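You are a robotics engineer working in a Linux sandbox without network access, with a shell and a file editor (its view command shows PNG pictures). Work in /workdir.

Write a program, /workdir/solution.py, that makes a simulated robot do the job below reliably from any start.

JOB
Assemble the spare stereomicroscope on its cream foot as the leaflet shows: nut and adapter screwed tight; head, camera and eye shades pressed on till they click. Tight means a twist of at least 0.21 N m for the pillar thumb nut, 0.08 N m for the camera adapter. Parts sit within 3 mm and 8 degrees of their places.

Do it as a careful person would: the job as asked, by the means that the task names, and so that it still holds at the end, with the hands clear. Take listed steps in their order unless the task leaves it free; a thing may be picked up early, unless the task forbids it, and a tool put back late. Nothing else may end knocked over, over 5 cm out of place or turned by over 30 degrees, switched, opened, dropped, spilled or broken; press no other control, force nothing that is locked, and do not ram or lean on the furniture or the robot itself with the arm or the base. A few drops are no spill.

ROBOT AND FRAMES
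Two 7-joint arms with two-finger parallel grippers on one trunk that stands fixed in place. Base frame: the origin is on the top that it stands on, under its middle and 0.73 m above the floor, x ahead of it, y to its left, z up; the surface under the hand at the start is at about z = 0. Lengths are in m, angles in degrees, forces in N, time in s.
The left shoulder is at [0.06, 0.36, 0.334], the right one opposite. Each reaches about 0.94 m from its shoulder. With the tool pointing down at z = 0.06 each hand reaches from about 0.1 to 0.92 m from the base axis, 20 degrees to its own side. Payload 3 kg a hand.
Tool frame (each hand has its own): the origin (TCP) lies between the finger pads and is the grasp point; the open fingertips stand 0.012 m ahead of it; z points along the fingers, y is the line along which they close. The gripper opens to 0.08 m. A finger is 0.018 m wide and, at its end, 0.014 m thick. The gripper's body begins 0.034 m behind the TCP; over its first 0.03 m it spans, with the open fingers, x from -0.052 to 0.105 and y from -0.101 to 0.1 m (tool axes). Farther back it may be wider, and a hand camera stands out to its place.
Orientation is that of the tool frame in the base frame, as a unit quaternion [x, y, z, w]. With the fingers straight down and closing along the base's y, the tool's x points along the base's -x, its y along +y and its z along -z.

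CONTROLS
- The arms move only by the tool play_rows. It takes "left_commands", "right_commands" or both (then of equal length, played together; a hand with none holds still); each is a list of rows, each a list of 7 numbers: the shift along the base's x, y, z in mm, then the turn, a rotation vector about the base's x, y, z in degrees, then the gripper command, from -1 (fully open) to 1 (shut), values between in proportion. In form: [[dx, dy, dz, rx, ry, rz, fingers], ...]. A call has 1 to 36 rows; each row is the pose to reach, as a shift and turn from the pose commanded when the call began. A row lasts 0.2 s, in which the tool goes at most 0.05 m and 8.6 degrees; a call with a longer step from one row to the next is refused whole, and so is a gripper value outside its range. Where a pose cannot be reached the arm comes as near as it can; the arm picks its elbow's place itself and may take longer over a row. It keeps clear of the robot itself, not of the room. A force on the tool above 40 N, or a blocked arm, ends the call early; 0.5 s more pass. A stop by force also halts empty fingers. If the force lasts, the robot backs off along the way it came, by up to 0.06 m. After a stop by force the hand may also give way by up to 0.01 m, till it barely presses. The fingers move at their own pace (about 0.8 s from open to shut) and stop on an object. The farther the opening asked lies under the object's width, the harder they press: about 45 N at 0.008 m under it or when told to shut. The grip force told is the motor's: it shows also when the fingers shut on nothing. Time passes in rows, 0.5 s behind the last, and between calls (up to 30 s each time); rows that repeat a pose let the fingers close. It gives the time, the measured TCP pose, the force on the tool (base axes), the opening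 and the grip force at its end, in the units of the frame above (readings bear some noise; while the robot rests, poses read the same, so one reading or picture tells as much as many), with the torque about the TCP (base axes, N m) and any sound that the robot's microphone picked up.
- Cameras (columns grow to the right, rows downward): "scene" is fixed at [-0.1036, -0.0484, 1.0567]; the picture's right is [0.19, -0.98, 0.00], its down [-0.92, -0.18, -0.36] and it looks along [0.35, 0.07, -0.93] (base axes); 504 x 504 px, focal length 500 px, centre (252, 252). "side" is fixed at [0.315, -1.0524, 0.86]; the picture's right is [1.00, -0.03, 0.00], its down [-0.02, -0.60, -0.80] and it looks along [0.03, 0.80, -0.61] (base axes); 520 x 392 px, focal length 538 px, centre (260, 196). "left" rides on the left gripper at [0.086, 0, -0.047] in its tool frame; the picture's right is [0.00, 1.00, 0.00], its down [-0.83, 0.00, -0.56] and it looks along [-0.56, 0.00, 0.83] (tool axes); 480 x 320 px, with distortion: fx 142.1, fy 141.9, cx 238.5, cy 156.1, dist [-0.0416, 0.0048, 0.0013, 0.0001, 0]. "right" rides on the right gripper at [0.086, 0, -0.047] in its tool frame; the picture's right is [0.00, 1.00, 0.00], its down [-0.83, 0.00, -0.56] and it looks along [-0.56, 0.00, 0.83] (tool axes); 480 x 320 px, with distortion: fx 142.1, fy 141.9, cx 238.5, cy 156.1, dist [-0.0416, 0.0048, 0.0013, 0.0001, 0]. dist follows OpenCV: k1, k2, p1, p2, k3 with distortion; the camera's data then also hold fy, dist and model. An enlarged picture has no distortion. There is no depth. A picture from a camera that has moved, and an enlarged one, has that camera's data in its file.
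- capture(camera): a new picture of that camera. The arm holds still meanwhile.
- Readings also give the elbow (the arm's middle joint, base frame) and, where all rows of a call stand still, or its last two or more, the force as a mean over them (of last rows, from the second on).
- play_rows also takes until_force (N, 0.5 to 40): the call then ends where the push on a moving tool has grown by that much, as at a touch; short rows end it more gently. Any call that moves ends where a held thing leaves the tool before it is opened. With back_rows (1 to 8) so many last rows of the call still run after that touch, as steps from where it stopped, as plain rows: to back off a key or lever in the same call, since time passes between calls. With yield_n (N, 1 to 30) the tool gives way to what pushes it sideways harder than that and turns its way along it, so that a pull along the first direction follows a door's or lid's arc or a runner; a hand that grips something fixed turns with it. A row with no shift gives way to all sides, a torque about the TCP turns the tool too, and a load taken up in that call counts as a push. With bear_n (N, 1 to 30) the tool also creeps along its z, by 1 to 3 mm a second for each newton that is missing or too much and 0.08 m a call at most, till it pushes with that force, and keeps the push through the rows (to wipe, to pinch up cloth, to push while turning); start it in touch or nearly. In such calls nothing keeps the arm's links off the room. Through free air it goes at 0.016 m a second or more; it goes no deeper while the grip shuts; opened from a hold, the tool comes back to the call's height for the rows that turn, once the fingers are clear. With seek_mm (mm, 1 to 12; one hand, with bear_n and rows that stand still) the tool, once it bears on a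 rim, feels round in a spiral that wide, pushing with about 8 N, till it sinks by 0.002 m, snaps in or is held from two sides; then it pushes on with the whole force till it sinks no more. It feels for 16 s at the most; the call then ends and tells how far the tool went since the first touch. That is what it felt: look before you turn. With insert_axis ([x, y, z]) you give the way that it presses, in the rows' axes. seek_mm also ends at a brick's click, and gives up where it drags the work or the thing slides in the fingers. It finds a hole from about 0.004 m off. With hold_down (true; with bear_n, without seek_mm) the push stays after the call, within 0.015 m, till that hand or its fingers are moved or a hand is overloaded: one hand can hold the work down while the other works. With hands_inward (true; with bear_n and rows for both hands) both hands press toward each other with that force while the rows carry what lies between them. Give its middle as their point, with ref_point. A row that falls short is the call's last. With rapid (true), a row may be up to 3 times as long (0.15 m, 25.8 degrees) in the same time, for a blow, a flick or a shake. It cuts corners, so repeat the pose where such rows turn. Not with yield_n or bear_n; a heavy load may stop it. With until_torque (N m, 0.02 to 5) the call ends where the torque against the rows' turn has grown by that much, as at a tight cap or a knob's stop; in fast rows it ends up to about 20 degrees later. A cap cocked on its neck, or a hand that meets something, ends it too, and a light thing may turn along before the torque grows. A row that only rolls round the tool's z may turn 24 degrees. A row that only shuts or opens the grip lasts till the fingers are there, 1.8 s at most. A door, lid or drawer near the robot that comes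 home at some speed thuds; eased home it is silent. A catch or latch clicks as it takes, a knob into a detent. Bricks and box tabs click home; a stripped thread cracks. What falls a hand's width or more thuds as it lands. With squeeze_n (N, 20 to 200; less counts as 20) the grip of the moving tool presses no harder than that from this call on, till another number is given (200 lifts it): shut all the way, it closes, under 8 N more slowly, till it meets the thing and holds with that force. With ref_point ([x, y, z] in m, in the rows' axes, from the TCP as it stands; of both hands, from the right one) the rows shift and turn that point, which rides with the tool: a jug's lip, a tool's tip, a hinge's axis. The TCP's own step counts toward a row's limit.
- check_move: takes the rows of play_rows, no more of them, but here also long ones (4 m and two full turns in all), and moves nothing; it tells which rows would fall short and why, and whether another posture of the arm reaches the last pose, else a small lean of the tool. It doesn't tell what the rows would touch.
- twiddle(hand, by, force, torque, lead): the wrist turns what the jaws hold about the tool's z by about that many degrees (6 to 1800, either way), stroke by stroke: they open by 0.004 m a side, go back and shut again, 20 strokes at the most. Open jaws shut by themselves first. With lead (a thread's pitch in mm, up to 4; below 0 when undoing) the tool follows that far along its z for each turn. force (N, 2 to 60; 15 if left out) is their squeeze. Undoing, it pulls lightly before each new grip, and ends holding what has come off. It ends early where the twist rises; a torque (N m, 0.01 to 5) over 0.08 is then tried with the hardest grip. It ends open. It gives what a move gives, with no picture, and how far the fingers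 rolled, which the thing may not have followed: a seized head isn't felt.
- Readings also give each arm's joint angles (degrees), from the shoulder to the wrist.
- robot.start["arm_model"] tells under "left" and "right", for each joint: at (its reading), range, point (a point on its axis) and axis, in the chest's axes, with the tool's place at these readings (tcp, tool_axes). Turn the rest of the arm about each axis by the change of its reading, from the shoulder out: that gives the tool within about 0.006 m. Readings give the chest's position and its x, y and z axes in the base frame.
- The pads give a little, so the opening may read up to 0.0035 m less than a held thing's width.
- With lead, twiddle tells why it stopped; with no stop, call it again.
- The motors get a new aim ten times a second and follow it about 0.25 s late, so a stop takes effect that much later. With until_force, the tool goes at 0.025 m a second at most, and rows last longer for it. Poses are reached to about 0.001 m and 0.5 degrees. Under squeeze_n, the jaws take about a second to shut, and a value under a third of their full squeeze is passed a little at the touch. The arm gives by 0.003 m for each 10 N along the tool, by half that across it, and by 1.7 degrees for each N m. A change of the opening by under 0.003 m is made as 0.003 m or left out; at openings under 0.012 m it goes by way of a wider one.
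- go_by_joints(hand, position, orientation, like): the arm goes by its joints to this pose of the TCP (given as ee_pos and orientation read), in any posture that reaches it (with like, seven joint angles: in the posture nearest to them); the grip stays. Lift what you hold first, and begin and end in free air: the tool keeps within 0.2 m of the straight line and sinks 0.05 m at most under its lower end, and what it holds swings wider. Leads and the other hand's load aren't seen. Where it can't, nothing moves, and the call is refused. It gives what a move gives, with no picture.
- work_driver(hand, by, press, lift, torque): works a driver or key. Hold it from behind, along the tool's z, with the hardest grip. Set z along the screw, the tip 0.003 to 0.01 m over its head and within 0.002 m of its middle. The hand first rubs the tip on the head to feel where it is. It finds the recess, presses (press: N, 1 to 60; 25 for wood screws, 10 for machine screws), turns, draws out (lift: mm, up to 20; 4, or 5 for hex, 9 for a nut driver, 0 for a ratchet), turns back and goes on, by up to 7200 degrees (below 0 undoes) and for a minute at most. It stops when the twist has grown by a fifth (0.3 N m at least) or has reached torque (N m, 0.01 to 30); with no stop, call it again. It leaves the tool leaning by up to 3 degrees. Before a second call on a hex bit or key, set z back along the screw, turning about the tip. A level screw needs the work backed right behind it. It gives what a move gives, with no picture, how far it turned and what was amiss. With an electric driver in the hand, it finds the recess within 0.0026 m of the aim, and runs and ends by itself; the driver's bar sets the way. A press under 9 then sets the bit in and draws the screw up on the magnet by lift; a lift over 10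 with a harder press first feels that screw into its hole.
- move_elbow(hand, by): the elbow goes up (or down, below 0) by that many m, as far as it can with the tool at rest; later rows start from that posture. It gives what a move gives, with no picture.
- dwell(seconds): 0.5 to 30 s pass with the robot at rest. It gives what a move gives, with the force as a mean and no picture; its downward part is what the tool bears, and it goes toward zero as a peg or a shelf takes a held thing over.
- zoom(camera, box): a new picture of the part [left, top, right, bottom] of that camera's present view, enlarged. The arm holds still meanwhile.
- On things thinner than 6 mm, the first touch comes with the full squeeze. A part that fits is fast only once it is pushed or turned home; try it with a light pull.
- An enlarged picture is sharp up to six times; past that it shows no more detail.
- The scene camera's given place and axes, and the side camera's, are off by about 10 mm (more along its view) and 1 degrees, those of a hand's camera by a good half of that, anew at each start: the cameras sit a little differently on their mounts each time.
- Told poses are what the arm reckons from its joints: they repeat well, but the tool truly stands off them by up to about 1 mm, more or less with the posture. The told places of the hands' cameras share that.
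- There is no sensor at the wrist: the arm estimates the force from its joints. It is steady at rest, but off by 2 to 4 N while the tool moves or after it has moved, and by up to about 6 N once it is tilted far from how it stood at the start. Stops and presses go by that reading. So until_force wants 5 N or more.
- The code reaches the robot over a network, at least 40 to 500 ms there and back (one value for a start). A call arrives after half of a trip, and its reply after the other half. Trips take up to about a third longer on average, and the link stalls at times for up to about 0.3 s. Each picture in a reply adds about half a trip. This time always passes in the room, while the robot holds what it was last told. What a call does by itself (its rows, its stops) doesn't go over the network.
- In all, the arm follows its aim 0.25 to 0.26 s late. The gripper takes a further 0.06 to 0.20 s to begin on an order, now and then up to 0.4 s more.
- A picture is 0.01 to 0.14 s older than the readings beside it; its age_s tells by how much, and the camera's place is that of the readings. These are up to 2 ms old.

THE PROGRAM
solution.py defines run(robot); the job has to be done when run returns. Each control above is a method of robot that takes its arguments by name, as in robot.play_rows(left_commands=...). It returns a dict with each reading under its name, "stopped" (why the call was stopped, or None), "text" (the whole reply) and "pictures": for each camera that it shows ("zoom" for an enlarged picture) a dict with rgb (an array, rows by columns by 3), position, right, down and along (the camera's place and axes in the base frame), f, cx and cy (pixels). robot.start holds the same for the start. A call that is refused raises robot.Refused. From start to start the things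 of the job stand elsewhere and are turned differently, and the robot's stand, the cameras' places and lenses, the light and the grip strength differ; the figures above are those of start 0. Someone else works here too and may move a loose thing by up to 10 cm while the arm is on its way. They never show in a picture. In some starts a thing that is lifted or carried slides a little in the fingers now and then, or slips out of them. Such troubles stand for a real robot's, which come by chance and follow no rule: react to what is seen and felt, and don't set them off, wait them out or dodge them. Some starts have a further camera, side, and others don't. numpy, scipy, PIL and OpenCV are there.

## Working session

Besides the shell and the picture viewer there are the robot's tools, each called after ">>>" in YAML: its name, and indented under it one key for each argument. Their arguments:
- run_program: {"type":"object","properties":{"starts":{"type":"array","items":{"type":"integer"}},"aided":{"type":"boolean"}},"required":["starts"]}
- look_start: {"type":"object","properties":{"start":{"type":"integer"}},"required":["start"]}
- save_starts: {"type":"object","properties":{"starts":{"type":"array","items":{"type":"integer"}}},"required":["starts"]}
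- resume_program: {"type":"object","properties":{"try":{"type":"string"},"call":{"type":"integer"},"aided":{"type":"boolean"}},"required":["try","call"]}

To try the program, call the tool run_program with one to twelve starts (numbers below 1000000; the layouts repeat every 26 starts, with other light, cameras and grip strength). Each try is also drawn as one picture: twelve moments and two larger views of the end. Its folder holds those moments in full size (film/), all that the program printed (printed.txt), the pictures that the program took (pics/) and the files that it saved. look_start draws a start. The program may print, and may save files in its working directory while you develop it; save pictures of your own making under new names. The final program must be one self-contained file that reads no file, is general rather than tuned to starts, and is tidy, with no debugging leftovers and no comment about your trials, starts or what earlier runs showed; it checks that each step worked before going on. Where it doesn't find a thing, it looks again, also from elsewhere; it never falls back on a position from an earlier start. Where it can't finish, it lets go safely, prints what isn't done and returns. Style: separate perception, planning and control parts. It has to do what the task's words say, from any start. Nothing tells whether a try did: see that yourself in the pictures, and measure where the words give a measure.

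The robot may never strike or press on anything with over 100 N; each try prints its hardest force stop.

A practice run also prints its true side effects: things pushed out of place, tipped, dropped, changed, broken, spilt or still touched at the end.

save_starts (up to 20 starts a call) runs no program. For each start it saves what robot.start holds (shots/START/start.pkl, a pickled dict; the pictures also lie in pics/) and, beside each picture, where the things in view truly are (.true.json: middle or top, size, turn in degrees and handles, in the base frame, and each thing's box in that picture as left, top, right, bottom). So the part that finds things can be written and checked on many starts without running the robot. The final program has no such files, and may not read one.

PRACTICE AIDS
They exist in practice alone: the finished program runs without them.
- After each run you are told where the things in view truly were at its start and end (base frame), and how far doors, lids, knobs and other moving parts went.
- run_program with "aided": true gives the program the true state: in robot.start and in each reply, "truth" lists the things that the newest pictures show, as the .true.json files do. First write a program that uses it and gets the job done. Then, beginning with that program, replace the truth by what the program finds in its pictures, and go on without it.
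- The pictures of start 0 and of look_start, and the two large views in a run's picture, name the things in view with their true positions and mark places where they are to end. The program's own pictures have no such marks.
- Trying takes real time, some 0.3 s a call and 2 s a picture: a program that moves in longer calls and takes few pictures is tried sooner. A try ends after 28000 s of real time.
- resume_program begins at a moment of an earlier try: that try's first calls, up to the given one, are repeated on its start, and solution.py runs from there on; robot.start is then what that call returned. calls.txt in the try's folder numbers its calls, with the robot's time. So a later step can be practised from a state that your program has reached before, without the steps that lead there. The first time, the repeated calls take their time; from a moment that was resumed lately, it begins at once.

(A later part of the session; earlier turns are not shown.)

```bash
cd /workdir && ls -la . src dev && wc -l src/*.py dev/*.py && cat mk.sh
```

```text
.:
total 5004
drwxr-xr-x  8 agent agent    4096 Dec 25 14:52 .
drwxr-xr-x 22 root  root     4096 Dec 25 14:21 ..
drwxr-xr-x  2 agent agent    4096 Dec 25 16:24 dev
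-rw-r--r--  1 agent agent 2228470 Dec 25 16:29 m.png
-rw-r--r--  1 agent agent 2771692 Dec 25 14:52 m2.png
-rwxr-xr-x  1 agent agent      63 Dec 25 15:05 mk.sh
drwxr-xr-x  2 agent agent    4096 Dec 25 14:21 pics
drwxr-xr-x 41 agent agent    4096 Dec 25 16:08 runs
drwxr-xr-x 15 agent agent    4096 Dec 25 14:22 shots
-rw-r--r--  1 agent agent   75761 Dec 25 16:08 solution.py
drwxr-xr-x  2 agent agent    4096 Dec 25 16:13 src
drwxr-xr-x  3 agent agent    4096 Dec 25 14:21 start0
-rw-r--r--  1 agent agent     486 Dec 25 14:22 tools_m.py

dev:
total 176
drwxr-xr-x 2 agent agent  4096 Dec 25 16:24 .
drwxr-xr-x 8 agent agent  4096 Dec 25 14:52 ..
-rw-r--r-- 1 agent agent 22225 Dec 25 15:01 ba.pkl
-rw-r--r-- 1 agent agent  4539 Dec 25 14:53 ba.py
-rw-r--r-- 1 agent agent  2517 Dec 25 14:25 base0.py
-rw-r--r-- 1 agent agent  4343 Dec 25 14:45 base1.py
-rw-r--r-- 1 agent agent   457 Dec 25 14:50 cor0.pkl
-rw-r--r-- 1 agent agent   329 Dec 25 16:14 ed.py
-rw-r--r-- 1 agent agent   682 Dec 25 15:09 emb.py
-rw-r--r-- 1 agent agent  9495 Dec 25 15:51 emb_out.py
-rw-r--r-- 1 agent agent   950 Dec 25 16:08 exp.py
-rw-r--r-- 1 agent agent   491 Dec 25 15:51 exp1.py
-rw-r--r-- 1 agent agent  1375 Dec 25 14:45 exp_collect.py
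-rw-r--r-- 1 agent agent  1682 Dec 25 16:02 exp_survey.py
-rw-r--r-- 1 agent agent   223 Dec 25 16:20 find_all.sh
-rw-r--r-- 1 agent agent 12886 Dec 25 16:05 job1.py
-rw-r--r-- 1 agent agent   388 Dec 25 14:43 lib.py
-rw-r--r-- 1 agent agent  2104 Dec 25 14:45 mock.py
-rw-r--r-- 1 agent agent   864 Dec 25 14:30 rect.py
-rw-r--r-- 1 agent agent  2504 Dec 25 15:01 shapes.txt
-rw-r--r-- 1 agent agent  1817 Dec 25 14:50 shapes0.py
-rw-r--r-- 1 agent agent  1480 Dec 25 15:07 show.py
-rw-r--r-- 1 agent agent  1429 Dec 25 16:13 sv.py
-rw-r--r-- 1 agent agent  1207 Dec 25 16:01 t.py
-rw-r--r-- 1 agent agent   788 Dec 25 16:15 t_easel.py
-rw-r--r-- 1 agent agent  1700 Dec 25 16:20 t_find.py
-rw-r--r-- 1 agent agent   681 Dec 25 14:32 t_kin.py
-rw-r--r-- 1 agent agent   720 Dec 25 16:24 t_match.py
-rw-r--r-- 1 agent agent  1048 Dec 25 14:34 t_mount.py
-rw-r--r-- 1 agent agent  1013 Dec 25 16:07 t_null.py
-rw-r--r-- 1 agent agent  1062 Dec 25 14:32 t_room.py
-rw-r--r-- 1 agent agent  1535 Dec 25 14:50 vis.py

src:
total 104
drwxr-xr-x 2 agent agent  4096 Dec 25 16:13 .
drwxr-xr-x 8 agent agent  4096 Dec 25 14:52 ..
-rw-r--r-- 1 agent agent  2200 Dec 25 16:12 a_geometry.py
-rw-r--r-- 1 agent agent  6606 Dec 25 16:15 b_solids.py
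-rw-r--r-- 1 agent agent  8836 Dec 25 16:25 b_xkit.py
-rw-r--r-- 1 agent agent 13840 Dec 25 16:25 c_vision.py
-rw-r--r-- 1 agent agent  6780 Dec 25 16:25 c_wsurvey.py
-rw-r--r-- 1 agent agent  4870 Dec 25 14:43 d_kinematics.py
-rw-r--r-- 1 agent agent 12923 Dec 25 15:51 e_planning.py
-rw-r--r-- 1 agent agent  4095 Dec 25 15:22 f_control.py
-rw-r--r-- 1 agent agent  5096 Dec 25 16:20 g_bench.py
-rw-r--r-- 1 agent agent  5575 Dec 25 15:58 h_eyes.py
-rw-r--r-- 1 agent agent  3079 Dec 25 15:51 i_mover.py
    82 src/a_geometry.py
   125 src/b_solids.py
   162 src/b_xkit.py
   256 src/c_vision.py
   122 src/c_wsurvey.py
    90 src/d_kinematics.py
   263 src/e_planning.py
   105 src/f_control.py
   137 src/g_bench.py
   111 src/h_eyes.py
    70 src/i_mover.py
    66 dev/ba.py
    47 dev/base0.py
    71 dev/base1.py
     4 dev/ed.py
     9 dev/emb.py
     4 dev/emb_out.py
    14 dev/exp.py
    13 dev/exp1.py
    17 dev/exp_collect.py
    19 dev/exp_survey.py
   170 dev/job1.py
     5 dev/lib.py
    30 dev/mock.py
    16 dev/rect.py
    19 dev/shapes0.py
    20 dev/show.py
    24 dev/sv.py
    20 dev/t.py
    10 dev/t_easel.py
    19 dev/t_find.py
    10 dev/t_kin.py
     8 dev/t_match.py
    15 dev/t_mount.py
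    17 dev/t_null.py
    15 dev/t_room.py
    17 dev/vis.py
  2202 total
#!/bin/bash
cd /workdir; cat src/[a-i]_*.py "$@" > solution.py
```

```bash
cd /workdir && cat src/a_geometry.py src/b_solids.py
```

```text
import copy
import itertools
from dataclasses import dataclass, field
from functools import cached_property

import cv2
import numpy as np
from scipy.optimize import least_squares
from scipy.spatial import ConvexHull
from scipy.spatial.transform import Rotation

MM = 1e-3
HANDS = ("left", "right")


class Trouble(Exception):
    """A step did not go as planned; the message says what was seen or felt."""


# ======================================================================================
# Geometry: a pose is a 4 x 4 matrix, lengths are in m, angles in degrees
# ======================================================================================

def shift(x=0.0, y=0.0, z=0.0):
    pose = np.eye(4)
    pose[:3, 3] = x, y, z
    return pose


def turn(x=0.0, y=0.0, z=0.0):
    """The pose that only rotates, by the rotation vector (x, y, z)."""
    pose = np.eye(4)
    pose[:3, :3] = cv2.Rodrigues(np.radians([x, y, z], dtype=float))[0]
    return pose


def inverse(pose):
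    result = np.eye(4)
    result[:3, :3] = pose[:3, :3].T
    result[:3, 3] = -pose[:3, :3].T @ pose[:3, 3]
    return result


def transform(pose, points):
    return np.asarray(points, float) @ pose[:3, :3].T + pose[:3, 3]


def unit(vectors):
    return vectors / np.maximum(np.linalg.norm(vectors, axis=-1, keepdims=True), 1e-12)


def rotation_between(start, end):
    """The rotation vector, in base axes, that takes one pose's axes to the other's."""
    return np.degrees(cv2.Rodrigues(end[:3, :3] @ start[:3, :3].T)[0].ravel())


def blend(start, end, share):
    """The pose that lies this share of the straight way from start to end."""
    pose = turn(*share * rotation_between(start, end)) @ start
    pose[:3, 3] = start[:3, 3] + share * (end[:3, 3] - start[:3, 3])
    return pose


def gap(a, b):
    return float(np.linalg.norm(a[:3, 3] - b[:3, 3]))


def angle_between(a, b):
    return float(np.degrees(np.arccos(np.clip(unit(a) @ unit(b), -1, 1))))


def heading(pose):
    return float(np.degrees(np.arctan2(pose[1, 0], pose[0, 0])))


def wrap(degrees, period=360.0):
    return (degrees + period / 2) % period - period / 2


UP = np.array([0.0, 0.0, 1.0])
FINGERS_DOWN = turn(y=180)

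# ======================================================================================
# The kit: solids that describe the parts, for the cameras and for the planner
# ======================================================================================

QUADRANTS = np.array([(1, 1), (-1, 1), (-1, -1), (1, -1)])


class Solid:
    """A closed profile of (radius, height) corners, swept round z or round a rectangle of half sides `core`.

    Sizes are given in mm; `at` is the solid's pose within its part, and `paint` names its colour.
    """
    CELL = 0.2 * MM

    def __init__(self, paint, *profile, core=(0, 0), at=np.eye(4)):
        self.paint, self.at = paint, at
        self.profile, self.core = np.array(profile) * MM, np.array(core) * MM
        self.radius, self.top = self.profile.max(axis=0)
        self.bottom = self.profile[:, 1].min()
        corners = (self.profile - (0, self.bottom)) / self.CELL + 2
        corners[self.profile[:, 0] == 0, 0] = -2
        section = np.zeros((int(corners[:, 1].max()) + 3, int(corners[:, 0].max()) + 3), np.uint8)
        cv2.fillPoly(section, [np.round(corners).astype(np.int32)], 1)
        self.section = cv2.erode(section, np.ones((3, 3), np.uint8)) > 0

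    def rim(self, radius, spacing):
        """Anchors on the core and outward directions of points spaced round the solid."""
        count = int(np.clip(np.pi / 2 * radius / spacing + 0.5, 0 if self.core.any() else 3, 24))
        anchors, angles = [], []
        for index, quadrant in enumerate(QUADRANTS):
            start, end = quadrant * self.core, QUADRANTS[(index + 1) % 4] * self.core
            steps = int(np.clip(np.abs(end - start).max() / spacing + 0.5, 0, 60))
            anchors += [start] * count + [start + (end - start) * (k + 0.5) / steps for k in range(steps)]
            angles += [index + (k + 0.5) / count for k in range(count)] + [index + 1] * steps
        angles = np.array(angles) * np.pi / 2
        return np.reshape(anchors, (-1, 2)), np.stack([np.cos(angles), np.sin(angles)], axis=1)

    def ring(self, radius, height, spacing):
        anchors, outward = self.rim(radius, spacing)
        zeros = np.zeros((len(anchors), 1))
        return (np.hstack([anchors + radius * outward, zeros + height]),
                np.hstack([-outward[:, 1:], outward[:, :1], zeros]))

    def segments(self):
        return zip(self.profile, np.roll(self.profile, -1, axis=0))

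    def edges(self, eye, spacing):
        """Points on the creases and on the contours seen from `eye`, with their tangents (part frame)."""
        found = [self.ring(radius, height, spacing) for radius, height in self.profile if radius > 0]
        eye = transform(inverse(self.at), eye)
        for (r0, z0), (r1, z1) in self.segments():
            count = int(min(abs(z1 - z0) / spacing, 20))
            if count < 1 or min(r0, r1) == 0:
                continue
            share = (np.arange(count)[:, None] + 0.5) / count
            for quadrant in QUADRANTS:
                toward = eye[:2] - quadrant * self.core
                cosine = (r0 + (eye[2] - z0) * (r1 - r0) / (z1 - z0)) / np.linalg.norm(toward)
                for side in (-1, 1) if abs(cosine) < 1 else ():
                    angle = np.arctan2(toward[1], toward[0]) + side * np.arccos(cosine)
                    outward = np.array([np.cos(angle), np.sin(angle)])
                    if (outward * quadrant > 0).all():
                        a, b = (np.append(quadrant * self.core + r * outward, z) for r, z in ((r0, z0), (r1, z1)))
                        found.append((a + share * (b - a), np.tile(unit(b - a), (count, 1))))
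        points, tangents = (np.concatenate(group) for group in zip(*found))
        return transform(self.at, points), tangents @ self.at[:3, :3].T

    def skin(self, spacing):
        """Points spread over the solid's faces (part frame)."""
        points = []
        for start, end in self.segments():
            count = int(np.linalg.norm(end - start) / spacing) + 1 if max(start[0], end[0]) > 0 else 0
            points += [self.ring(*start + (end - start) * (k + 0.5) / count, spacing)[0] for k in range(count)]
            if start[0] == 0:
                xs, ys = (np.linspace(-half, half, int(2 * half / spacing) + 1) for half in self.core)
                points.append([(x, y, start[1]) for x in xs for y in ys])
        return transform(self.at, np.concatenate(points))

    def corners(self, spacing=4 * MM):
        """Points on all the creases (part frame)."""
        return transform(self.at, np.concatenate([self.ring(r, z, spacing)[0] for r, z in self.profile]))

    def hides(self, points, eye):
        """Which points the solid hides from the eye (part frame)."""
        local = inverse(self.at)
        points, eye = transform(local, points), transform(local, eye)
        rays = eye - points
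        rays = np.where(np.abs(rays) < 1e-9, 1e-9, rays)
        wide = self.core + self.radius
        bounds = (np.array([[*-wide, self.bottom], [*wide, self.top]])[:, None] - points) / rays
        enter, leave = np.maximum(bounds.min(axis=0).max(axis=1), 0), np.minimum(bounds.max(axis=0).min(axis=1), 1)
        crossing = np.flatnonzero(leave > enter)
        shares = enter[crossing, None] + (leave - enter)[crossing, None] * np.linspace(0.02, 0.98, 25)
        probes = points[crossing, None] + shares[..., None] * rays[crossing, None]
        outside = np.maximum(np.abs(probes[..., :2]) - self.core, 0)
        rows = ((probes[..., 2] - self.bottom) / self.CELL + 2.5).astype(int)
        columns = (np.hypot(outside[..., 0], outside[..., 1]) / self.CELL + 2.5).astype(int)
        hidden = np.zeros(len(points), bool)
        hidden[crossing] = self.section[rows.clip(0, len(self.section) - 1),
                                        columns.clip(0, self.section.shape[1] - 1)].any(axis=1)
        return hidden

    def moved(self, pose):
        twin = copy.copy(self)
        twin.at = pose @ self.at
        return twin


def rod(paint, radius, bottom, top, bevel=0.0, **placing):
    """A full solid with straight sides and, if wanted, a bevel round its top."""
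    shoulder = [(radius, top - bevel)] if bevel else []
    return Solid(paint, (0, bottom), (radius, bottom), *shoulder, (radius - bevel, top), (0, top), **placing)


def tube(paint, inner, outer, bottom, top, **placing):
    return Solid(paint, (inner, bottom), (outer, bottom), (outer, top), (inner, top), **placing)


def mm(x=0.0, y=0.0, z=0.0):
    return shift(x * MM, y * MM, z * MM)


def placed(solids, pose):
    return [solid.moved(pose) for solid in solids]
```

```bash
cd /workdir && cat src/b_xkit.py
```

```text
# Each paint against the bench's wood, in logarithms: red to green, blue to green, how far these may stray,
# and the least and the greatest brightness.
PAINTS = dict(cream=(-0.21, 0.23, 0.15, -0.3, 3), black=(-0.2, 0.25, 0.32, -3, 0.05),
              metal=(-0.23, 0.29, 0.25, -3, 3), glass=(-0.38, 0.43, 0.3, -3, 3), blue=(-0.55, 0.8, 0.3, -3, 3),
              green=(-0.88, 0, 0.4, -3, 3), red=(0.6, 0.22, 0.45, -3, 3), yellow=(-0.05, -0.2, 0.45, -3, 3))
GROUNDS = dict(wood=(0, 0, 0.1, -0.8, 3), mat=(-0.68, 0.54, 0.1, -0.9, 3), line=(-0.52, 0.46, 0.1, -0.45, 3))


@dataclass(eq=False)
class Grip:
    tool: np.ndarray        # the tool's pose in the part's frame
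    width: float
    cost: float


def grips(width, heights, pitches=(0,), yaws=(0,), at=(0, 0), back=0.0, cost=0.0):
    """Grips across a part. A pitch above 0 leans the hand away from its camera; `back` draws it out a little."""
    return [Grip(mm(*at, height) @ turn(z=yaw) @ turn(y=pitch) @ mm(z=back) @ FINGERS_DOWN, width * MM,
                 cost + abs(pitch) / 20 + 0.3 * rank)
            for rank, height in enumerate(heights) for pitch in pitches for yaw in yaws]


@dataclass(eq=False)
class Kind:
    """A sort of part. Its frame stands under the hole or shank by which it is fitted, with z as in the assembly."""
    name: str
    solids: list
    grips: list = ()
    period: float = 0.0     # the least turn about z that makes no difference; 0 for a round part
    usual_rest: int = 0

    def turns(self, step=15):
        """The turns about z, at least `step` apart, that make no difference."""
        return [turn(z=angle) for angle in np.arange(0, 360, self.period or step)]

    @cached_property
    def hull(self):
        return np.concatenate([solid.corners() for solid in self.solids])

    @cached_property
    def centre(self):
        return (self.hull.min(axis=0) + self.hull.max(axis=0)) / 2

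    @cached_property
    def radius(self):
        return np.linalg.norm(self.hull - self.centre, axis=1).max()

    @cached_property
    def grain(self):
        return np.clip(self.radius / 18, 1.6 * MM, 5 * MM)

    @cached_property
    def skin(self):
        """Points spread over the faces, and the number of each one's paint."""
        patches = [solid.skin(self.grain) for solid in self.solids]
        paints = [list(PAINTS).index(solid.paint) for solid in self.solids]
        return np.concatenate(patches), np.repeat(paints, [len(patch) for patch in patches])

    @cached_property
    def rests(self):
        """The ways in which the part can stay on a table, with its centre over the origin; upright comes first."""
        faces = ConvexHull(self.hull - self.centre).equations
        footings = -faces[:, :3] * faces[:, 3:]
        stable = (footings @ faces[:, :3].T + faces[:, 3]).max(axis=1) < 0.02 * MM
        downs = [-UP]
        for down in faces[stable][np.argsort(-faces[stable, 3]), :3]:
            down = down if self.period else np.array([-np.hypot(*down[:2]), 0, down[2]])
            if all(angle_between(down, other) > 25 for other in downs):
                downs.append(down)
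        tilts = [turn(*unit(np.cross(down, -UP) + (0, 1e-9, 0)) * angle_between(down, -UP)) for down in downs]
        return [shift(*-transform(t, self.centre)[:2], -transform(t, self.hull)[:, 2].min()) @ t for t in tilts]


LEANS = (0, 15, -15, 30, 45)
TUBES = [mm(side * 30, -19.4, 42) @ turn(x=30) for side in (1, -1)]
AXLES = [mm(z=26) @ turn(y=side * 90) for side in (1, -1)]

STAND = Kind("robot's stand", [
    rod("black", 50, 0, 100), rod("black", 1, 80, 125, core=(104, 25), at=mm(-15)),
    rod("black", 30, 0, 900, at=mm(z=100) @ turn(y=-10)),
    *(rod("cream", 75, 0, 140, core=(40, 0), at=mm(20, side * 360)) for side in (1, -1)),
    *(rod("cream", 1, 0, 30, core=(89, 99), at=mm(-10, side * 360)) for side in (1, -1)),
    *(rod("cream", 60, 140, 330, at=mm(60, side * 360)) for side in (1, -1))])
EASEL = Kind("leaflet", [
    rod("cream", 1, -4, 0, core=(149, 210), at=mm(z=4) @ turn(y=-61) @ mm(150)),
    rod("metal", 1, 0, 3, core=(94, 210), at=mm(95))], period=360)
FOOT = Kind("microscope foot", [
    rod("cream", 15.5, 0, 15.6, bevel=1, core=(56.8, 71.8)),
    rod("cream", 8, 15.6, 18.5, core=(57.6, 45.7), at=mm(y=-26.8)),
    tube("cream", 28.8, 28.9, 18.4, 18.5, at=mm(y=-27)),
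    rod("cream", 4, 15.6, 65, core=(14.9, 11.9), at=mm(y=57)),
    rod("metal", 1, 65, 136.4, core=(10.8, 7.8), at=mm(y=57)),
    rod("metal", 4.7, 136.4, 150.5, at=mm(y=57)),
    *(rod("metal", 2.1, 18.5, 30.2, at=mm(side * 50, -19)) for side in (1, -1))], period=360)
DISC = Kind("stage disc", [rod("cream", 28, 0, 8.8)], grips(55.5, (16.5, 18), LEANS))
CLIP = Kind("stage clip", [rod("metal", 8.5, 0, 17.7, bevel=0.8), rod("metal", 0.1, 6.1, 7.1, core=(13.9, 3.4), at=mm(22))],
            grips(17, (16.5, 18), LEANS, (0, 180)) + grips(17, (21,), LEANS[:3], range(15, 360, 30), cost=1), period=360)
COLLAR = Kind("stop collar", [Solid("black", (0.1, 0), (5.5, 0), (5.5, 23.8), (1.2, 23.8), (0.1, 22.6), core=(12.8, 9.8))],
              grips(30.6, (26,), LEANS) + grips(36.6, (26,), LEANS, (90,)), period=180)
FOCUS_ARM = Kind("focus arm", [
    Solid("cream", (0.1, 0), (8, 0), (8, 47.6), (0.1, 47.6), core=(12.2, 9.2)),
    rod("cream", 2, 16.5, 32.9, core=(12.8, 18.7), at=mm(y=-36.2)),
    tube("cream", 26.6, 29.8, 18.9, 33.7, at=mm(y=-84)),
    rod("cream", 1, 0, 16.5, core=(8, 4), at=mm(y=-49)),
    rod("metal", 3, -38, 38, at=AXLES[0]), rod("metal", 9.2, -21.9, 21.9, at=AXLES[0])],
    grips(29.6, (33,), LEANS, (90, -90), at=(0, -36)) + grips(34.4, (48,), LEANS, (0, 180), cost=1)
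    + grips(59.6, (31,), LEANS, (90, -90), at=(0, -84), cost=3), period=360)
NUT = Kind("pillar thumb nut", [rod("black", 15.1, 0, 19, bevel=1.5)], grips(31, (16.5,)))
WHEEL = Kind("focus wheel", [rod("blue", 18.6, 0, 19.8, bevel=1.5), rod("metal", 9, 19.8, 20)],
             grips(37, (18,), (45, 30, 15, 0, -15), cost=0))
LIGHT = Kind("light ring", [
    Solid("black", (19.3, 0), (25.5, 0), (25.5, 21.5), (29.3, 21.5), (29.3, 35), (20.7, 35), (19.3, 33.4)),
    tube("yellow", 28.8, 29.4, 24.9, 31.2)], grips(58.5, (35,), LEANS))
OBJECTIVE = Kind("zoom objective", [
    rod("black", 18.7, 0, 43), tube("red", 18.2, 18.8, 3.4, 7.4), rod("cream", 26, 43, 52.7),
    rod("metal", 21.3, 52.7, 87, bevel=1.5), rod("glass", 14.9, 87, 87.1)], grips(43, (77,), LEANS))
ZOOM_RING = Kind("zoom ring", [tube("black", 22.7, 27.8, 0, 19.8)], grips(55.5, (18,), LEANS))
HEAD = Kind("binocular head", [
    rod("cream", 9.8, 13.8, 38.7, core=(35, 18)), tube("cream", 22, 26, 0, 13.8),
    rod("metal", 8.8, 38.7, 51.6, bevel=1, at=mm(y=12.1)), rod("glass", 6.8, 51.6, 51.7, at=mm(y=12.1)),
    *(tube("black", 11.3, 13.8, 3, 23.8, at=pose) for pose in TUBES)],
    grips(55.6, (40,), (0,), (0, 180)), period=360)
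ADAPTER = Kind("camera adapter", [rod("metal", 14.2, 0, 31.7), rod("black", 10.8, 31.7, 41, bevel=1)],
               grips(28.5, (21,), (-45, -60, -75, -90, 75, 90), back=4), usual_rest=1)
CAMERA = Kind("camera", [rod("black", 19.9, 0, 9.5), rod("red", 21.9, 9.5, 33.7, bevel=2), rod("glass", 13, 33.7, 33.9)],
              grips(43.8, (26,), LEANS))
EYEPIECE = Kind("eyepiece", [
    rod("metal", 10, 0, 19.3), rod("black", 14.3, 19.3, 41.2), tube("cream", 13.8, 14.4, 20.7, 22.8),
    rod("black", 12, 41.2, 49, bevel=1.2), rod("glass", 9, 49, 49.1)], grips(28, (37,), LEANS))
SHADE = Kind("eye shade", [Solid("green", (12.3, 0), (15.6, 0), (15.6, 8.2), (18, 17.2), (15.4, 17.2), (12.3, 8.2))],
             grips(36, (16,), LEANS))


@dataclass(eq=False)
class Step:
    """One part's place: `seat` is its pose in the frame of the part that takes it, the `parent`-th one fitted."""
    kind: Kind
    parent: Kind
    seat: np.ndarray
    entry: float            # mm above its seat at which the part first meets its parent
    action: str = "set"     # set, slide, press or screw
    which: int = 0          # of two parents of one kind
    torque: float = 0.0


LEAFLET = [
    Step(DISC, FOOT, mm(0, -27, 16), 4),
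    *(Step(CLIP, FOOT, mm(side * 50, -19, 19.5) @ turn(z=90 + side * 90), 12) for side in (1, -1)),
    Step(COLLAR, FOOT, mm(0, 57, 66), 86, "slide"),
    Step(FOCUS_ARM, FOOT, mm(0, 57, 90), 62),
    Step(NUT, FOCUS_ARM, mm(z=48), 14, "screw", torque=0.21),
    *(Step(WHEEL, FOCUS_ARM, axle @ mm(z=23), 15) for axle in AXLES),
    Step(LIGHT, FOCUS_ARM, mm(0, -84, 12.3), 22),
    Step(OBJECTIVE, LIGHT, mm(z=-8), 43),
    Step(ZOOM_RING, OBJECTIVE, mm(z=54), 34),
    Step(HEAD, OBJECTIVE, mm(z=74), 14, "press"),
    Step(ADAPTER, HEAD, mm(0, 12.1, 38.7), 13, "screw", torque=0.08),
    Step(CAMERA, ADAPTER, mm(z=31.7), 10, "press"),
    *(Step(EYEPIECE, HEAD, pose @ mm(z=4.5), 20) for pose in TUBES),
    *(Step(SHADE, EYEPIECE, mm(z=41.2), 8, "press", which) for which in (0, 1))]
```

```bash
cd /workdir && cat src/c_vision.py src/c_wsurvey.py
```

```text
# ======================================================================================
# Perception: fitting solids to the edges in a picture
# ======================================================================================

def camera_pose(picture):
    pose = shift(*picture["position"])
    pose[:3, :3] = Rotation.from_matrix(np.array([picture["right"], picture["down"], picture["along"]]).T).as_matrix()
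    return pose


def lookup(image, pixels):
    """Interpolates an image at an array of (column, row) places; 0 outside it."""
    grid = np.asarray(pixels, np.float32).reshape(len(pixels), -1, 2) - 0.5
    return cv2.remap(image, grid, None, cv2.INTER_LINEAR).reshape(np.shape(pixels)[:-1] + image.shape[2:])


class View:
    """An undistorted picture with the camera's pose. `cover` lists solids, in the base frame, that hide things.

    A stitched picture may have gaps: its "known" mask tells which pixels hold something.
    """
    DIRECTIONS = 8

    def __init__(self, picture, pose, cover=(), wood=None):
        self.pose, self.cover, self.wood = pose, list(cover), wood
        self.focal, self.centre = picture["f"], np.array([picture["cx"], picture["cy"]])
        self.rgb = cv2.GaussianBlur(picture["rgb"].astype(np.float32), (0, 0), 0.8)
        self.size = np.array(self.rgb.shape[1::-1])
        known = picture.get("known", np.ones(self.rgb.shape[:2], np.uint8))
        self.known = cv2.erode(known, np.ones((9, 9), np.uint8), borderValue=0) > 0
        self.slopes = [cv2.Sobel(self.rgb, -1, *order, scale=1 / 8) * self.known[..., None] for order in ((1, 0), (0, 1))]
        grain = np.median(np.sqrt((self.slopes[0] ** 2 + self.slopes[1] ** 2).sum(axis=2))[self.known])
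        self.faint = 1.5 * grain + 1.0
        self.edge_maps = {}

    @property
    def eye(self):
        return self.pose[:3, 3]

    def project(self, points):
        local = transform(inverse(self.pose), points)
        return self.centre + self.focal * local[..., :2] / np.maximum(local[..., 2:], 1e-3)

    def shows(self, pixels):
        places = np.clip(pixels, 0, self.size - 1).astype(int)
        return self.known[places[..., 1], places[..., 0]]

    def on_level(self, pixels, height=0.0):
        """Where the rays through these pixels meet a level plane."""
        flat = (np.asarray(pixels, float) - self.centre) / self.focal
        rays = np.concatenate([flat, np.ones_like(flat[..., :1])], axis=-1) @ self.pose[:3, :3].T
        return self.eye + rays * (height - self.eye[2]) / np.minimum(rays[..., 2:], -1e-3)

    def pixel_size(self, point):
        return transform(inverse(self.pose), point)[2] / self.focal

    def clarity(self, slope):
        """From 0 for no edge to 1 for a plain one."""
        return slope ** 2 / (slope ** 2 + self.faint ** 2)

    def edge_map(self, spread):
        """For each direction, how plain an edge that runs across it is within `spread` pixels of each pixel."""
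        if spread not in self.edge_maps:
            across, down = self.slopes
            xx, xy, yy = ((a * b).sum(axis=2) for a, b in ((across, across), (across, down), (down, down)))
            xx, xy, yy = (cv2.GaussianBlur(term, (0, 0), 0.8) for term in (xx, xy, yy))
            slope = np.sqrt(np.hypot(xx - yy, 2 * xy))
            plain = self.clarity(slope / 2) * (slope >= 0.6 * cv2.dilate(slope, np.ones((5, 5), np.uint8)))
            doubled = np.arctan2(2 * xy, xx - yy)
            disc = cv2.getStructuringElement(cv2.MORPH_ELLIPSE, (2 * spread + 1,) * 2)
            maps = [plain * np.maximum(np.cos(doubled - 2 * np.pi * k / self.DIRECTIONS), 0) ** 3
                    for k in range(self.DIRECTIONS)]
            self.edge_maps[spread] = np.array([cv2.GaussianBlur(cv2.dilate(m, disc), (0, 0), spread / 2 + 0.5)
                                               for m in maps])
        return self.edge_maps[spread]

    def colouring(self, paints):
        """For each of the paints, how well each pixel matches it, from 0 to 1."""
        red, green, blue = np.moveaxis(np.log(self.rgb + 8) - self.wood, -1, 0)
        level = (red + green + blue) / 3
        return np.array([np.clip(np.minimum(level - least, greatest - level) / 0.3 + 0.5, 0, 1)
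                         / (1 + (np.hypot(red - green - redness, blue - green - blueness) / stray) ** 4)
                         for redness, blueness, stray, least, greatest in paints.values()], np.float32)

    @cached_property
    def foreground(self):
        """How unlike both the wood and the mat each pixel is. Where those two meet counts as ground."""
        grounds = self.colouring(GROUNDS)
        seam = np.minimum(*(cv2.dilate(ground, np.ones((7, 7), np.uint8)) for ground in grounds[:2]))
        return 1 - np.maximum(grounds.max(axis=0), seam)

    @cached_property
    def paint_maps(self):
        return self.colouring(PAINTS) * self.foreground

    def open_pixels(self):
        """Which pixels hold something other than the cover."""
        mask = self.known.astype(np.uint8)
        for solid in self.cover:
            corners = solid.corners(10 * MM)
            corners[:, 2] = np.minimum(corners[:, 2], self.eye[2] - 0.02)
            cv2.fillConvexPoly(mask, cv2.convexHull(self.project(corners).astype(np.int32)), 0)
        return mask > 0

    def patches(self, kind, pose):
        """Points on the faces that a part turns to the camera (base frame), and their paints."""
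        points, paints = kind.skin
        points = transform(pose, points)
        order = np.argsort(np.linalg.norm(points - self.eye, axis=1))
        cell = 1.9 * kind.grain / self.pixel_size(transform(pose, kind.centre))
        nearest = order[np.unique(self.project(points[order]) // cell @ (1, 1000), return_index=True)[1]]
        return points[nearest], paints[nearest]

    def unhidden(self, solids, pose, points):
        """Which of a part's points (part frame) are in the picture and not hidden."""
        seen = self.shows(self.project(transform(pose, points)))
        eye = transform(inverse(pose), self.eye)
        for solid in list(solids) + placed(self.cover, inverse(pose)):
            seen[seen] = ~solid.hides(points[seen], eye)
        return seen

    def outline(self, solids, pose, spacing=7):
        """The visible edge points of a part (part frame), with their pixels and the edges' normals there."""
        eye = transform(inverse(pose), self.eye)
        step = spacing * self.pixel_size(transform(pose @ solids[0].at, (0, 0, solids[0].top)))
        points, tangents = (np.concatenate(group) for group in zip(*(s.edges(eye, abs(step)) for s in solids)))
        seen = self.unhidden(solids, pose, points)
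        points, tangents = points[seen], tangents[seen]
        pixels = self.project(transform(pose, points))
        along = unit(self.project(transform(pose, points + 0.1 * MM * tangents)) - pixels)
        return points, pixels, along[:, ::-1] * (1, -1)

    def nearest_edges(self, pixels, normals, reach):
        """How far along each normal the likeliest edge lies, and how plain it is."""
        offsets = np.arange(-reach - 1, reach + 1.1, 0.5)
        tangents = normals[:, ::-1] * (1, -1)
        probes = (pixels[:, None, None] + offsets[:, None, None] * normals[:, None, None]
                  + np.array([-2, 0, 2])[:, None] * tangents[:, None, None])
        across, down = (lookup(slope, probes).mean(axis=2) for slope in self.slopes)
        slope, sideways = (np.linalg.norm(across * v[:, None, :1] + down * v[:, None, 1:], axis=2)
                           for v in (normals, tangents))
        before, middle, after = slope[:, :-2], slope[:, 1:-1], slope[:, 2:]
        plain = self.clarity(np.maximum(middle - 1.5 * sideways[:, 1:-1], 0)) * ((middle > before) & (middle >= after))
        pick = np.arange(len(pixels)), (plain * middle ** 0.3 * np.exp(-(offsets[1:-1] / reach) ** 2)).argmax(axis=1)
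        bend = np.minimum(before[pick] - 2 * middle[pick] + after[pick], -1e-6)
        return offsets[1:-1][pick[1]] + np.clip(0.25 * (before[pick] - after[pick]) / bend, -0.5, 0.5), plain[pick]


def camera_matrix(picture):
    return np.array([[picture["f"], 0, picture["cx"] - 0.5], [0, picture["f"], picture["cy"] - 0.5], [0, 0, 1]])


def stitched(pictures, low, high):
    """Joins pictures taken from one place into one that looks straight down, a pixel to each mm of the table."""
    x, y, z = pictures[0]["position"]
    size = tuple(int(side / MM) for side in np.subtract(high, low)[::-1])
    whole = dict(position=(x, y, z), right=(0, -1, 0), down=(-1, 0, 0), along=(0, 0, -1),
                 f=z / MM, cx=(high[1] - y) / MM, cy=(high[0] - x) / MM)
    rays = camera_pose(whole)[:3, :3] @ np.linalg.inv(camera_matrix(whole))
    total = np.zeros(size[::-1] + (4,), np.float32)
    for picture in pictures:
        rgb = picture["rgb"].astype(np.float32)
        weight = np.outer(*(np.hanning(side) + 0.01 for side in rgb.shape[:2])).astype(np.float32)[..., None]
        warp = camera_matrix(picture) @ camera_pose(picture)[:3, :3].T @ rays
        total += cv2.warpPerspective(np.dstack([rgb * weight, weight]), warp, size,
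                                     flags=cv2.INTER_LINEAR | cv2.WARP_INVERSE_MAP)
    weight = total[..., 3:]
    return dict(whole, rgb=(total[..., :3] / np.maximum(weight, 1e-6)).astype(np.uint8),
                known=(weight[..., 0] > 5e-5).astype(np.uint8))


@dataclass
class Fit:
    pose: np.ndarray
    support: float = 0.0                # the share of the visible edges that the pictures bear out
    information: np.ndarray = None      # inverse covariance of a shift (m) and turn (radians) in the part frame


def nudged(pose, twist):
    return pose @ shift(*twist[:3]) @ turn(*np.degrees(twist[3:]))


def twist_between(start, end):
    change = inverse(start) @ end
    return np.append(change[:3, 3], np.radians(rotation_between(np.eye(4), change)))


def search(view, solids, poses, reach, axes=((1, 0, 0), (0, 1, 0))):
    """The pose that best lines up with the edges, among these poses shifted by up to `reach` along two axes."""
    best = Fit(poses[0], -1.0)
    for pose in poses:
        points, pixels, normals = view.outline(solids, pose, spacing=10)
        if len(points) < 8:
            continue
        every = len(points) // 160 + 1
        points, pixels, normals = transform(pose, points[::every]), pixels[::every], normals[::every]
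        pixel = view.pixel_size(points.mean(axis=0))
        spread = int(np.clip(reach / pixel / 30, 1, 4))
        count = int(min(reach / pixel / spread / 1.5, 30)) + 1
        steps = np.linspace(-reach, reach, 2 * count + 1)
        shifts = np.stack(np.meshgrid(steps, steps), axis=-1).reshape(-1, 2)
        flow = np.array([view.project(points + MM * np.array(axis)) - pixels for axis in axes]) / MM
        places = (pixels + (shifts @ flow.reshape(2, -1)).reshape(len(shifts), -1, 2)).astype(int)
        places = np.clip(places, 0, view.size - 1)
        bins = np.round(np.arctan2(normals[:, 1], normals[:, 0]) / np.pi * View.DIRECTIONS).astype(int)
        scores = view.edge_map(spread)[bins % View.DIRECTIONS, places[..., 1], places[..., 0]].mean(axis=1)
        if scores.max() > best.support:
            best = Fit(shift(*shifts[scores.argmax()] @ np.array(axes)) @ pose, float(scores.max()))
    return best


def refine(views, solids, pose, doubt, prior=None, reaches=(5, 4, 3, 2, 1.5, 1.5)):
    """Pulls a part's edges onto those in the views.

    `doubt` tells how far the pose may differ from `prior`: along the part's axes in mm, about them in degrees.
    """
    prior = pose if prior is None else prior
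    stiffness = np.diag(1 / np.append(np.multiply(doubt[:3], MM), np.radians(doubt[3:])) ** 2)
    fit = Fit(pose, 0.0, stiffness)
    for reach in reaches:
        rows, misses, plain = [], [], []
        for view in views:
            points, pixels, normals = view.outline(solids, fit.pose)
            if len(points) < 8:
                continue
            offsets, clarity = view.nearest_edges(pixels, normals, reach)
            flow = np.array([view.project(transform(fit.pose, points + 0.1 * MM * axis)) - pixels for axis in np.eye(3)])
            lever = np.einsum("anp,np->na", flow, normals) / (0.1 * MM)
            rows.append(np.hstack([lever, np.cross(points, lever)]))
            misses.append(offsets)
            plain.append(clarity)
        if not rows:
            return Fit(fit.pose, 0.0, stiffness)
        rows, misses, plain = np.concatenate(rows), np.concatenate(misses), np.concatenate(plain)
        step, pull = np.zeros(6), stiffness @ twist_between(fit.pose, prior)
        for _ in range(4):
            weights = 0.5 * plain / (1 + ((misses - rows @ step) / (0.35 * reach)) ** 2) ** 2
            information = (rows.T * weights) @ rows
            step = np.linalg.solve(information + stiffness, (rows.T * weights) @ misses + pull)
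        support = float(np.mean(plain * (np.abs(misses - rows @ step) < 1.0)))
        fit = Fit(nudged(fit.pose, step), support, information)
    return fit



def relocate(views, part, doubt, frame=None, reach=0.0, swings=(0,), axes=((1, 0, 0), (0, 1, 0))):
    """Finds a part near where it was thought to be. Its freedom is told along and about the axes of `frame`:
    `doubt` as for refine, and a search by `reach` along two axes and by `swings` about the third."""
    frame = shift(*part.centre) if frame is None else frame
    relative = inverse(frame) @ part.pose
    solids, start = placed(part.kind.solids, relative), frame
    if reach:
        poses = [frame @ turn(*swing * np.cross(*axes)) for swing in swings]
        start = search(views[-1], solids, poses, reach, np.array(axes) @ frame[:3, :3].T).pose
    fit = refine(views, solids, start, doubt)
    return Fit(fit.pose @ relative, fit.support, fit.information)

# ======================================================================================
# Perception: finding things in pictures that look down on the bench
# ======================================================================================

def wood_tone(picture):
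    """The logarithms of the usual red, green and blue of the bench's wood."""
    tones = np.log(picture["rgb"][picture["known"] > 0] + 8.0)
    return np.median(tones[tones[:, 0] - tones[:, 2] > 0.45], axis=0).astype(np.float32)


def bench_top(views):
    """The lowest and the highest corner of the wooden top, as far as the views show it."""
    spots = []
    for view in views:
        wood = cv2.erode(((view.colouring(GROUNDS)[0] > 0.7) & view.known).astype(np.uint8), np.ones((7, 7), np.uint8))
        spots.append(view.on_level(np.argwhere(wood)[:, ::-1])[:, :2])
    return np.percentile(np.concatenate(spots), (0.2, 99.8), axis=0) + [[-4 * MM], [4 * MM]]


class Finder:
    """Finds parts by their colours and then by their edges. What has been found covers its share of the views."""
    LEAST_MATCH, LEAST_MERIT = 0.55, 0.22

    def __init__(self, views, known, top):
        self.views, self.top = [copy.copy(view) for view in views if view.paint_maps.size], top
        self.note(known)

    def note(self, parts):
        self.maps = []
        for view in self.views:
            view.cover = view.cover + [solid for part in parts for solid in part.solids]
            maps = np.where(view.open_pixels(), view.paint_maps - 0.5, 0)
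            self.maps.append(np.pad(maps, ((0, 0), (1, 1), (1, 1))))

    def sweep(self, kind, pose, shifts):
        """The number of a part's patches in the views and, for each shift of it, their surplus of matches."""
        surplus, count = np.zeros(len(shifts)), 1
        for view, maps in zip(self.views, self.maps):
            middle = view.project(transform(pose, kind.centre))
            if (np.abs(middle - view.size / 2) - view.size / 2).max() > (kind.radius + shifts.max()) / MM:
                continue
            points, paints = view.patches(kind, pose)
            pixels = view.project(points)
            flow = np.array([view.project(points + MM * axis) - pixels for axis in np.eye(3)[:2]]) / MM
            places = (pixels + 1 + (shifts @ flow.reshape(2, -1)).reshape(len(shifts), -1, 2)).astype(int)
            places = np.clip(places, 0, view.size + 1)
            surplus += maps[paints, places[..., 1], places[..., 0]].sum(axis=1)
            count += np.count_nonzero(view.shows(pixels))
        return count, surplus

    def match(self, kind, pose):
        """How well the part's colours match the views, from 0 to 1."""
        count, surplus = self.sweep(kind, pose, np.zeros((1, 2)))
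        return 0.5 + surplus[0] / count

    def scan(self, kind, poses, reach, step):
        """The pose that matches best, among these shifted over the table by up to `reach`."""
        steps = np.arange(-int(reach / step), int(reach / step) + 1) * step
        shifts = np.stack(np.meshgrid(steps, steps), axis=-1).reshape(-1, 2)
        surplus = np.array([self.sweep(kind, pose, shifts)[1] for pose in poses])
        index, best = np.unravel_index(surplus.argmax(), surplus.shape)
        return shift(*shifts[best]) @ poses[index]

    def locate(self, kind, rest, spot, reach, turns=None):
        """The likeliest pose of a part near a spot, and its merit: the product of colour match and edge support."""
        step = np.clip(kind.radius / 6, 4 * MM, 20 * MM)
        if turns is None:
            period = kind.period if abs(rest[2, 2]) > 0.99 else 360
            turns = np.arange(0, period or 1, np.degrees(2 * step / kind.radius))
        pose = self.scan(kind, [shift(*spot) @ turn(z=angle) @ rest for angle in turns], reach, step)
        if self.match(kind, pose) < self.LEAST_MATCH - 0.05:
            return 0.0, pose
        while step > 2.5 * MM:
            step /= 2
            swings = np.arange(-2, 3) * np.degrees(step / kind.radius) if len(turns) > 1 else (0,)
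            upright = pose @ inverse(rest)
            pose = self.scan(kind, [upright @ turn(z=angle) @ rest for angle in swings], 2.1 * step, step)
        if self.match(kind, pose) < self.LEAST_MATCH:
            return 0.0, pose
        fit = relocate(self.views, Part(kind, pose), (5, 5, 0.3, 0.1, 0.1, 5))
        return fit.support * self.match(kind, fit.pose), fit.pose

    def blobs(self):
        """The patches of foreground over the bench that nothing covers yet, those seen most steeply first."""
        found, square = [], np.ones((7, 7), np.uint8)
        for view in self.views:
            mask = cv2.erode(np.uint8(view.open_pixels()), square) * (view.foreground > 0.5)
            mask = cv2.morphologyEx(mask, cv2.MORPH_OPEN, square[:4, :4])
            count, labels, sizes, _ = cv2.connectedComponentsWithStats(mask)
            for label in 1 + np.flatnonzero(sizes[1:, cv2.CC_STAT_AREA] > 110):
                middle, radius = cv2.minEnclosingCircle(cv2.findNonZero(np.uint8(labels == label)))
                spot = view.on_level(middle, 0.02)[:2]
                if radius < 180 and ((spot > self.top[0]) & (spot < self.top[1])).all():
                    found.append((np.linalg.norm(spot - view.eye[:2]), spot, radius * MM))
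        return [(spot, radius) for _, spot, radius in sorted(found, key=lambda blob: blob[0])]

    def gather(self, kinds, any_rest=False):
        """As many as can be found of these parts."""
        kinds, found, tried = list(kinds), [], []
        for _ in range(3):
            candidates = []
            for spot, radius in self.blobs():
                if any(np.linalg.norm(spot - other) < 0.018 and abs(radius - size) < 0.012 for other, size in tried):
                    continue
                tried.append((spot, radius))
                for kind in set(kinds):
                    if radius > 0.45 * kind.radius:
                        for rest in kind.rests if any_rest else [kind.rests[kind.usual_rest]]:
                            merit, pose = self.locate(kind, rest, spot, abs(radius - 0.8 * kind.radius) + 0.008)
                            candidates.append((merit, Part(kind, pose)))
            before = len(found)
            for merit, part in sorted(candidates, key=lambda candidate: -candidate[0]):
                if merit > self.LEAST_MERIT and part.kind in kinds and not any(part.overlaps(other) for other in found):
                    kinds.remove(part.kind)
                    part.merit = merit
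                    found.append(part)
            self.candidates = getattr(self, "candidates", []) + candidates
            if len(found) == before or not kinds:
                break
            self.note(found[before:])
        return found
```

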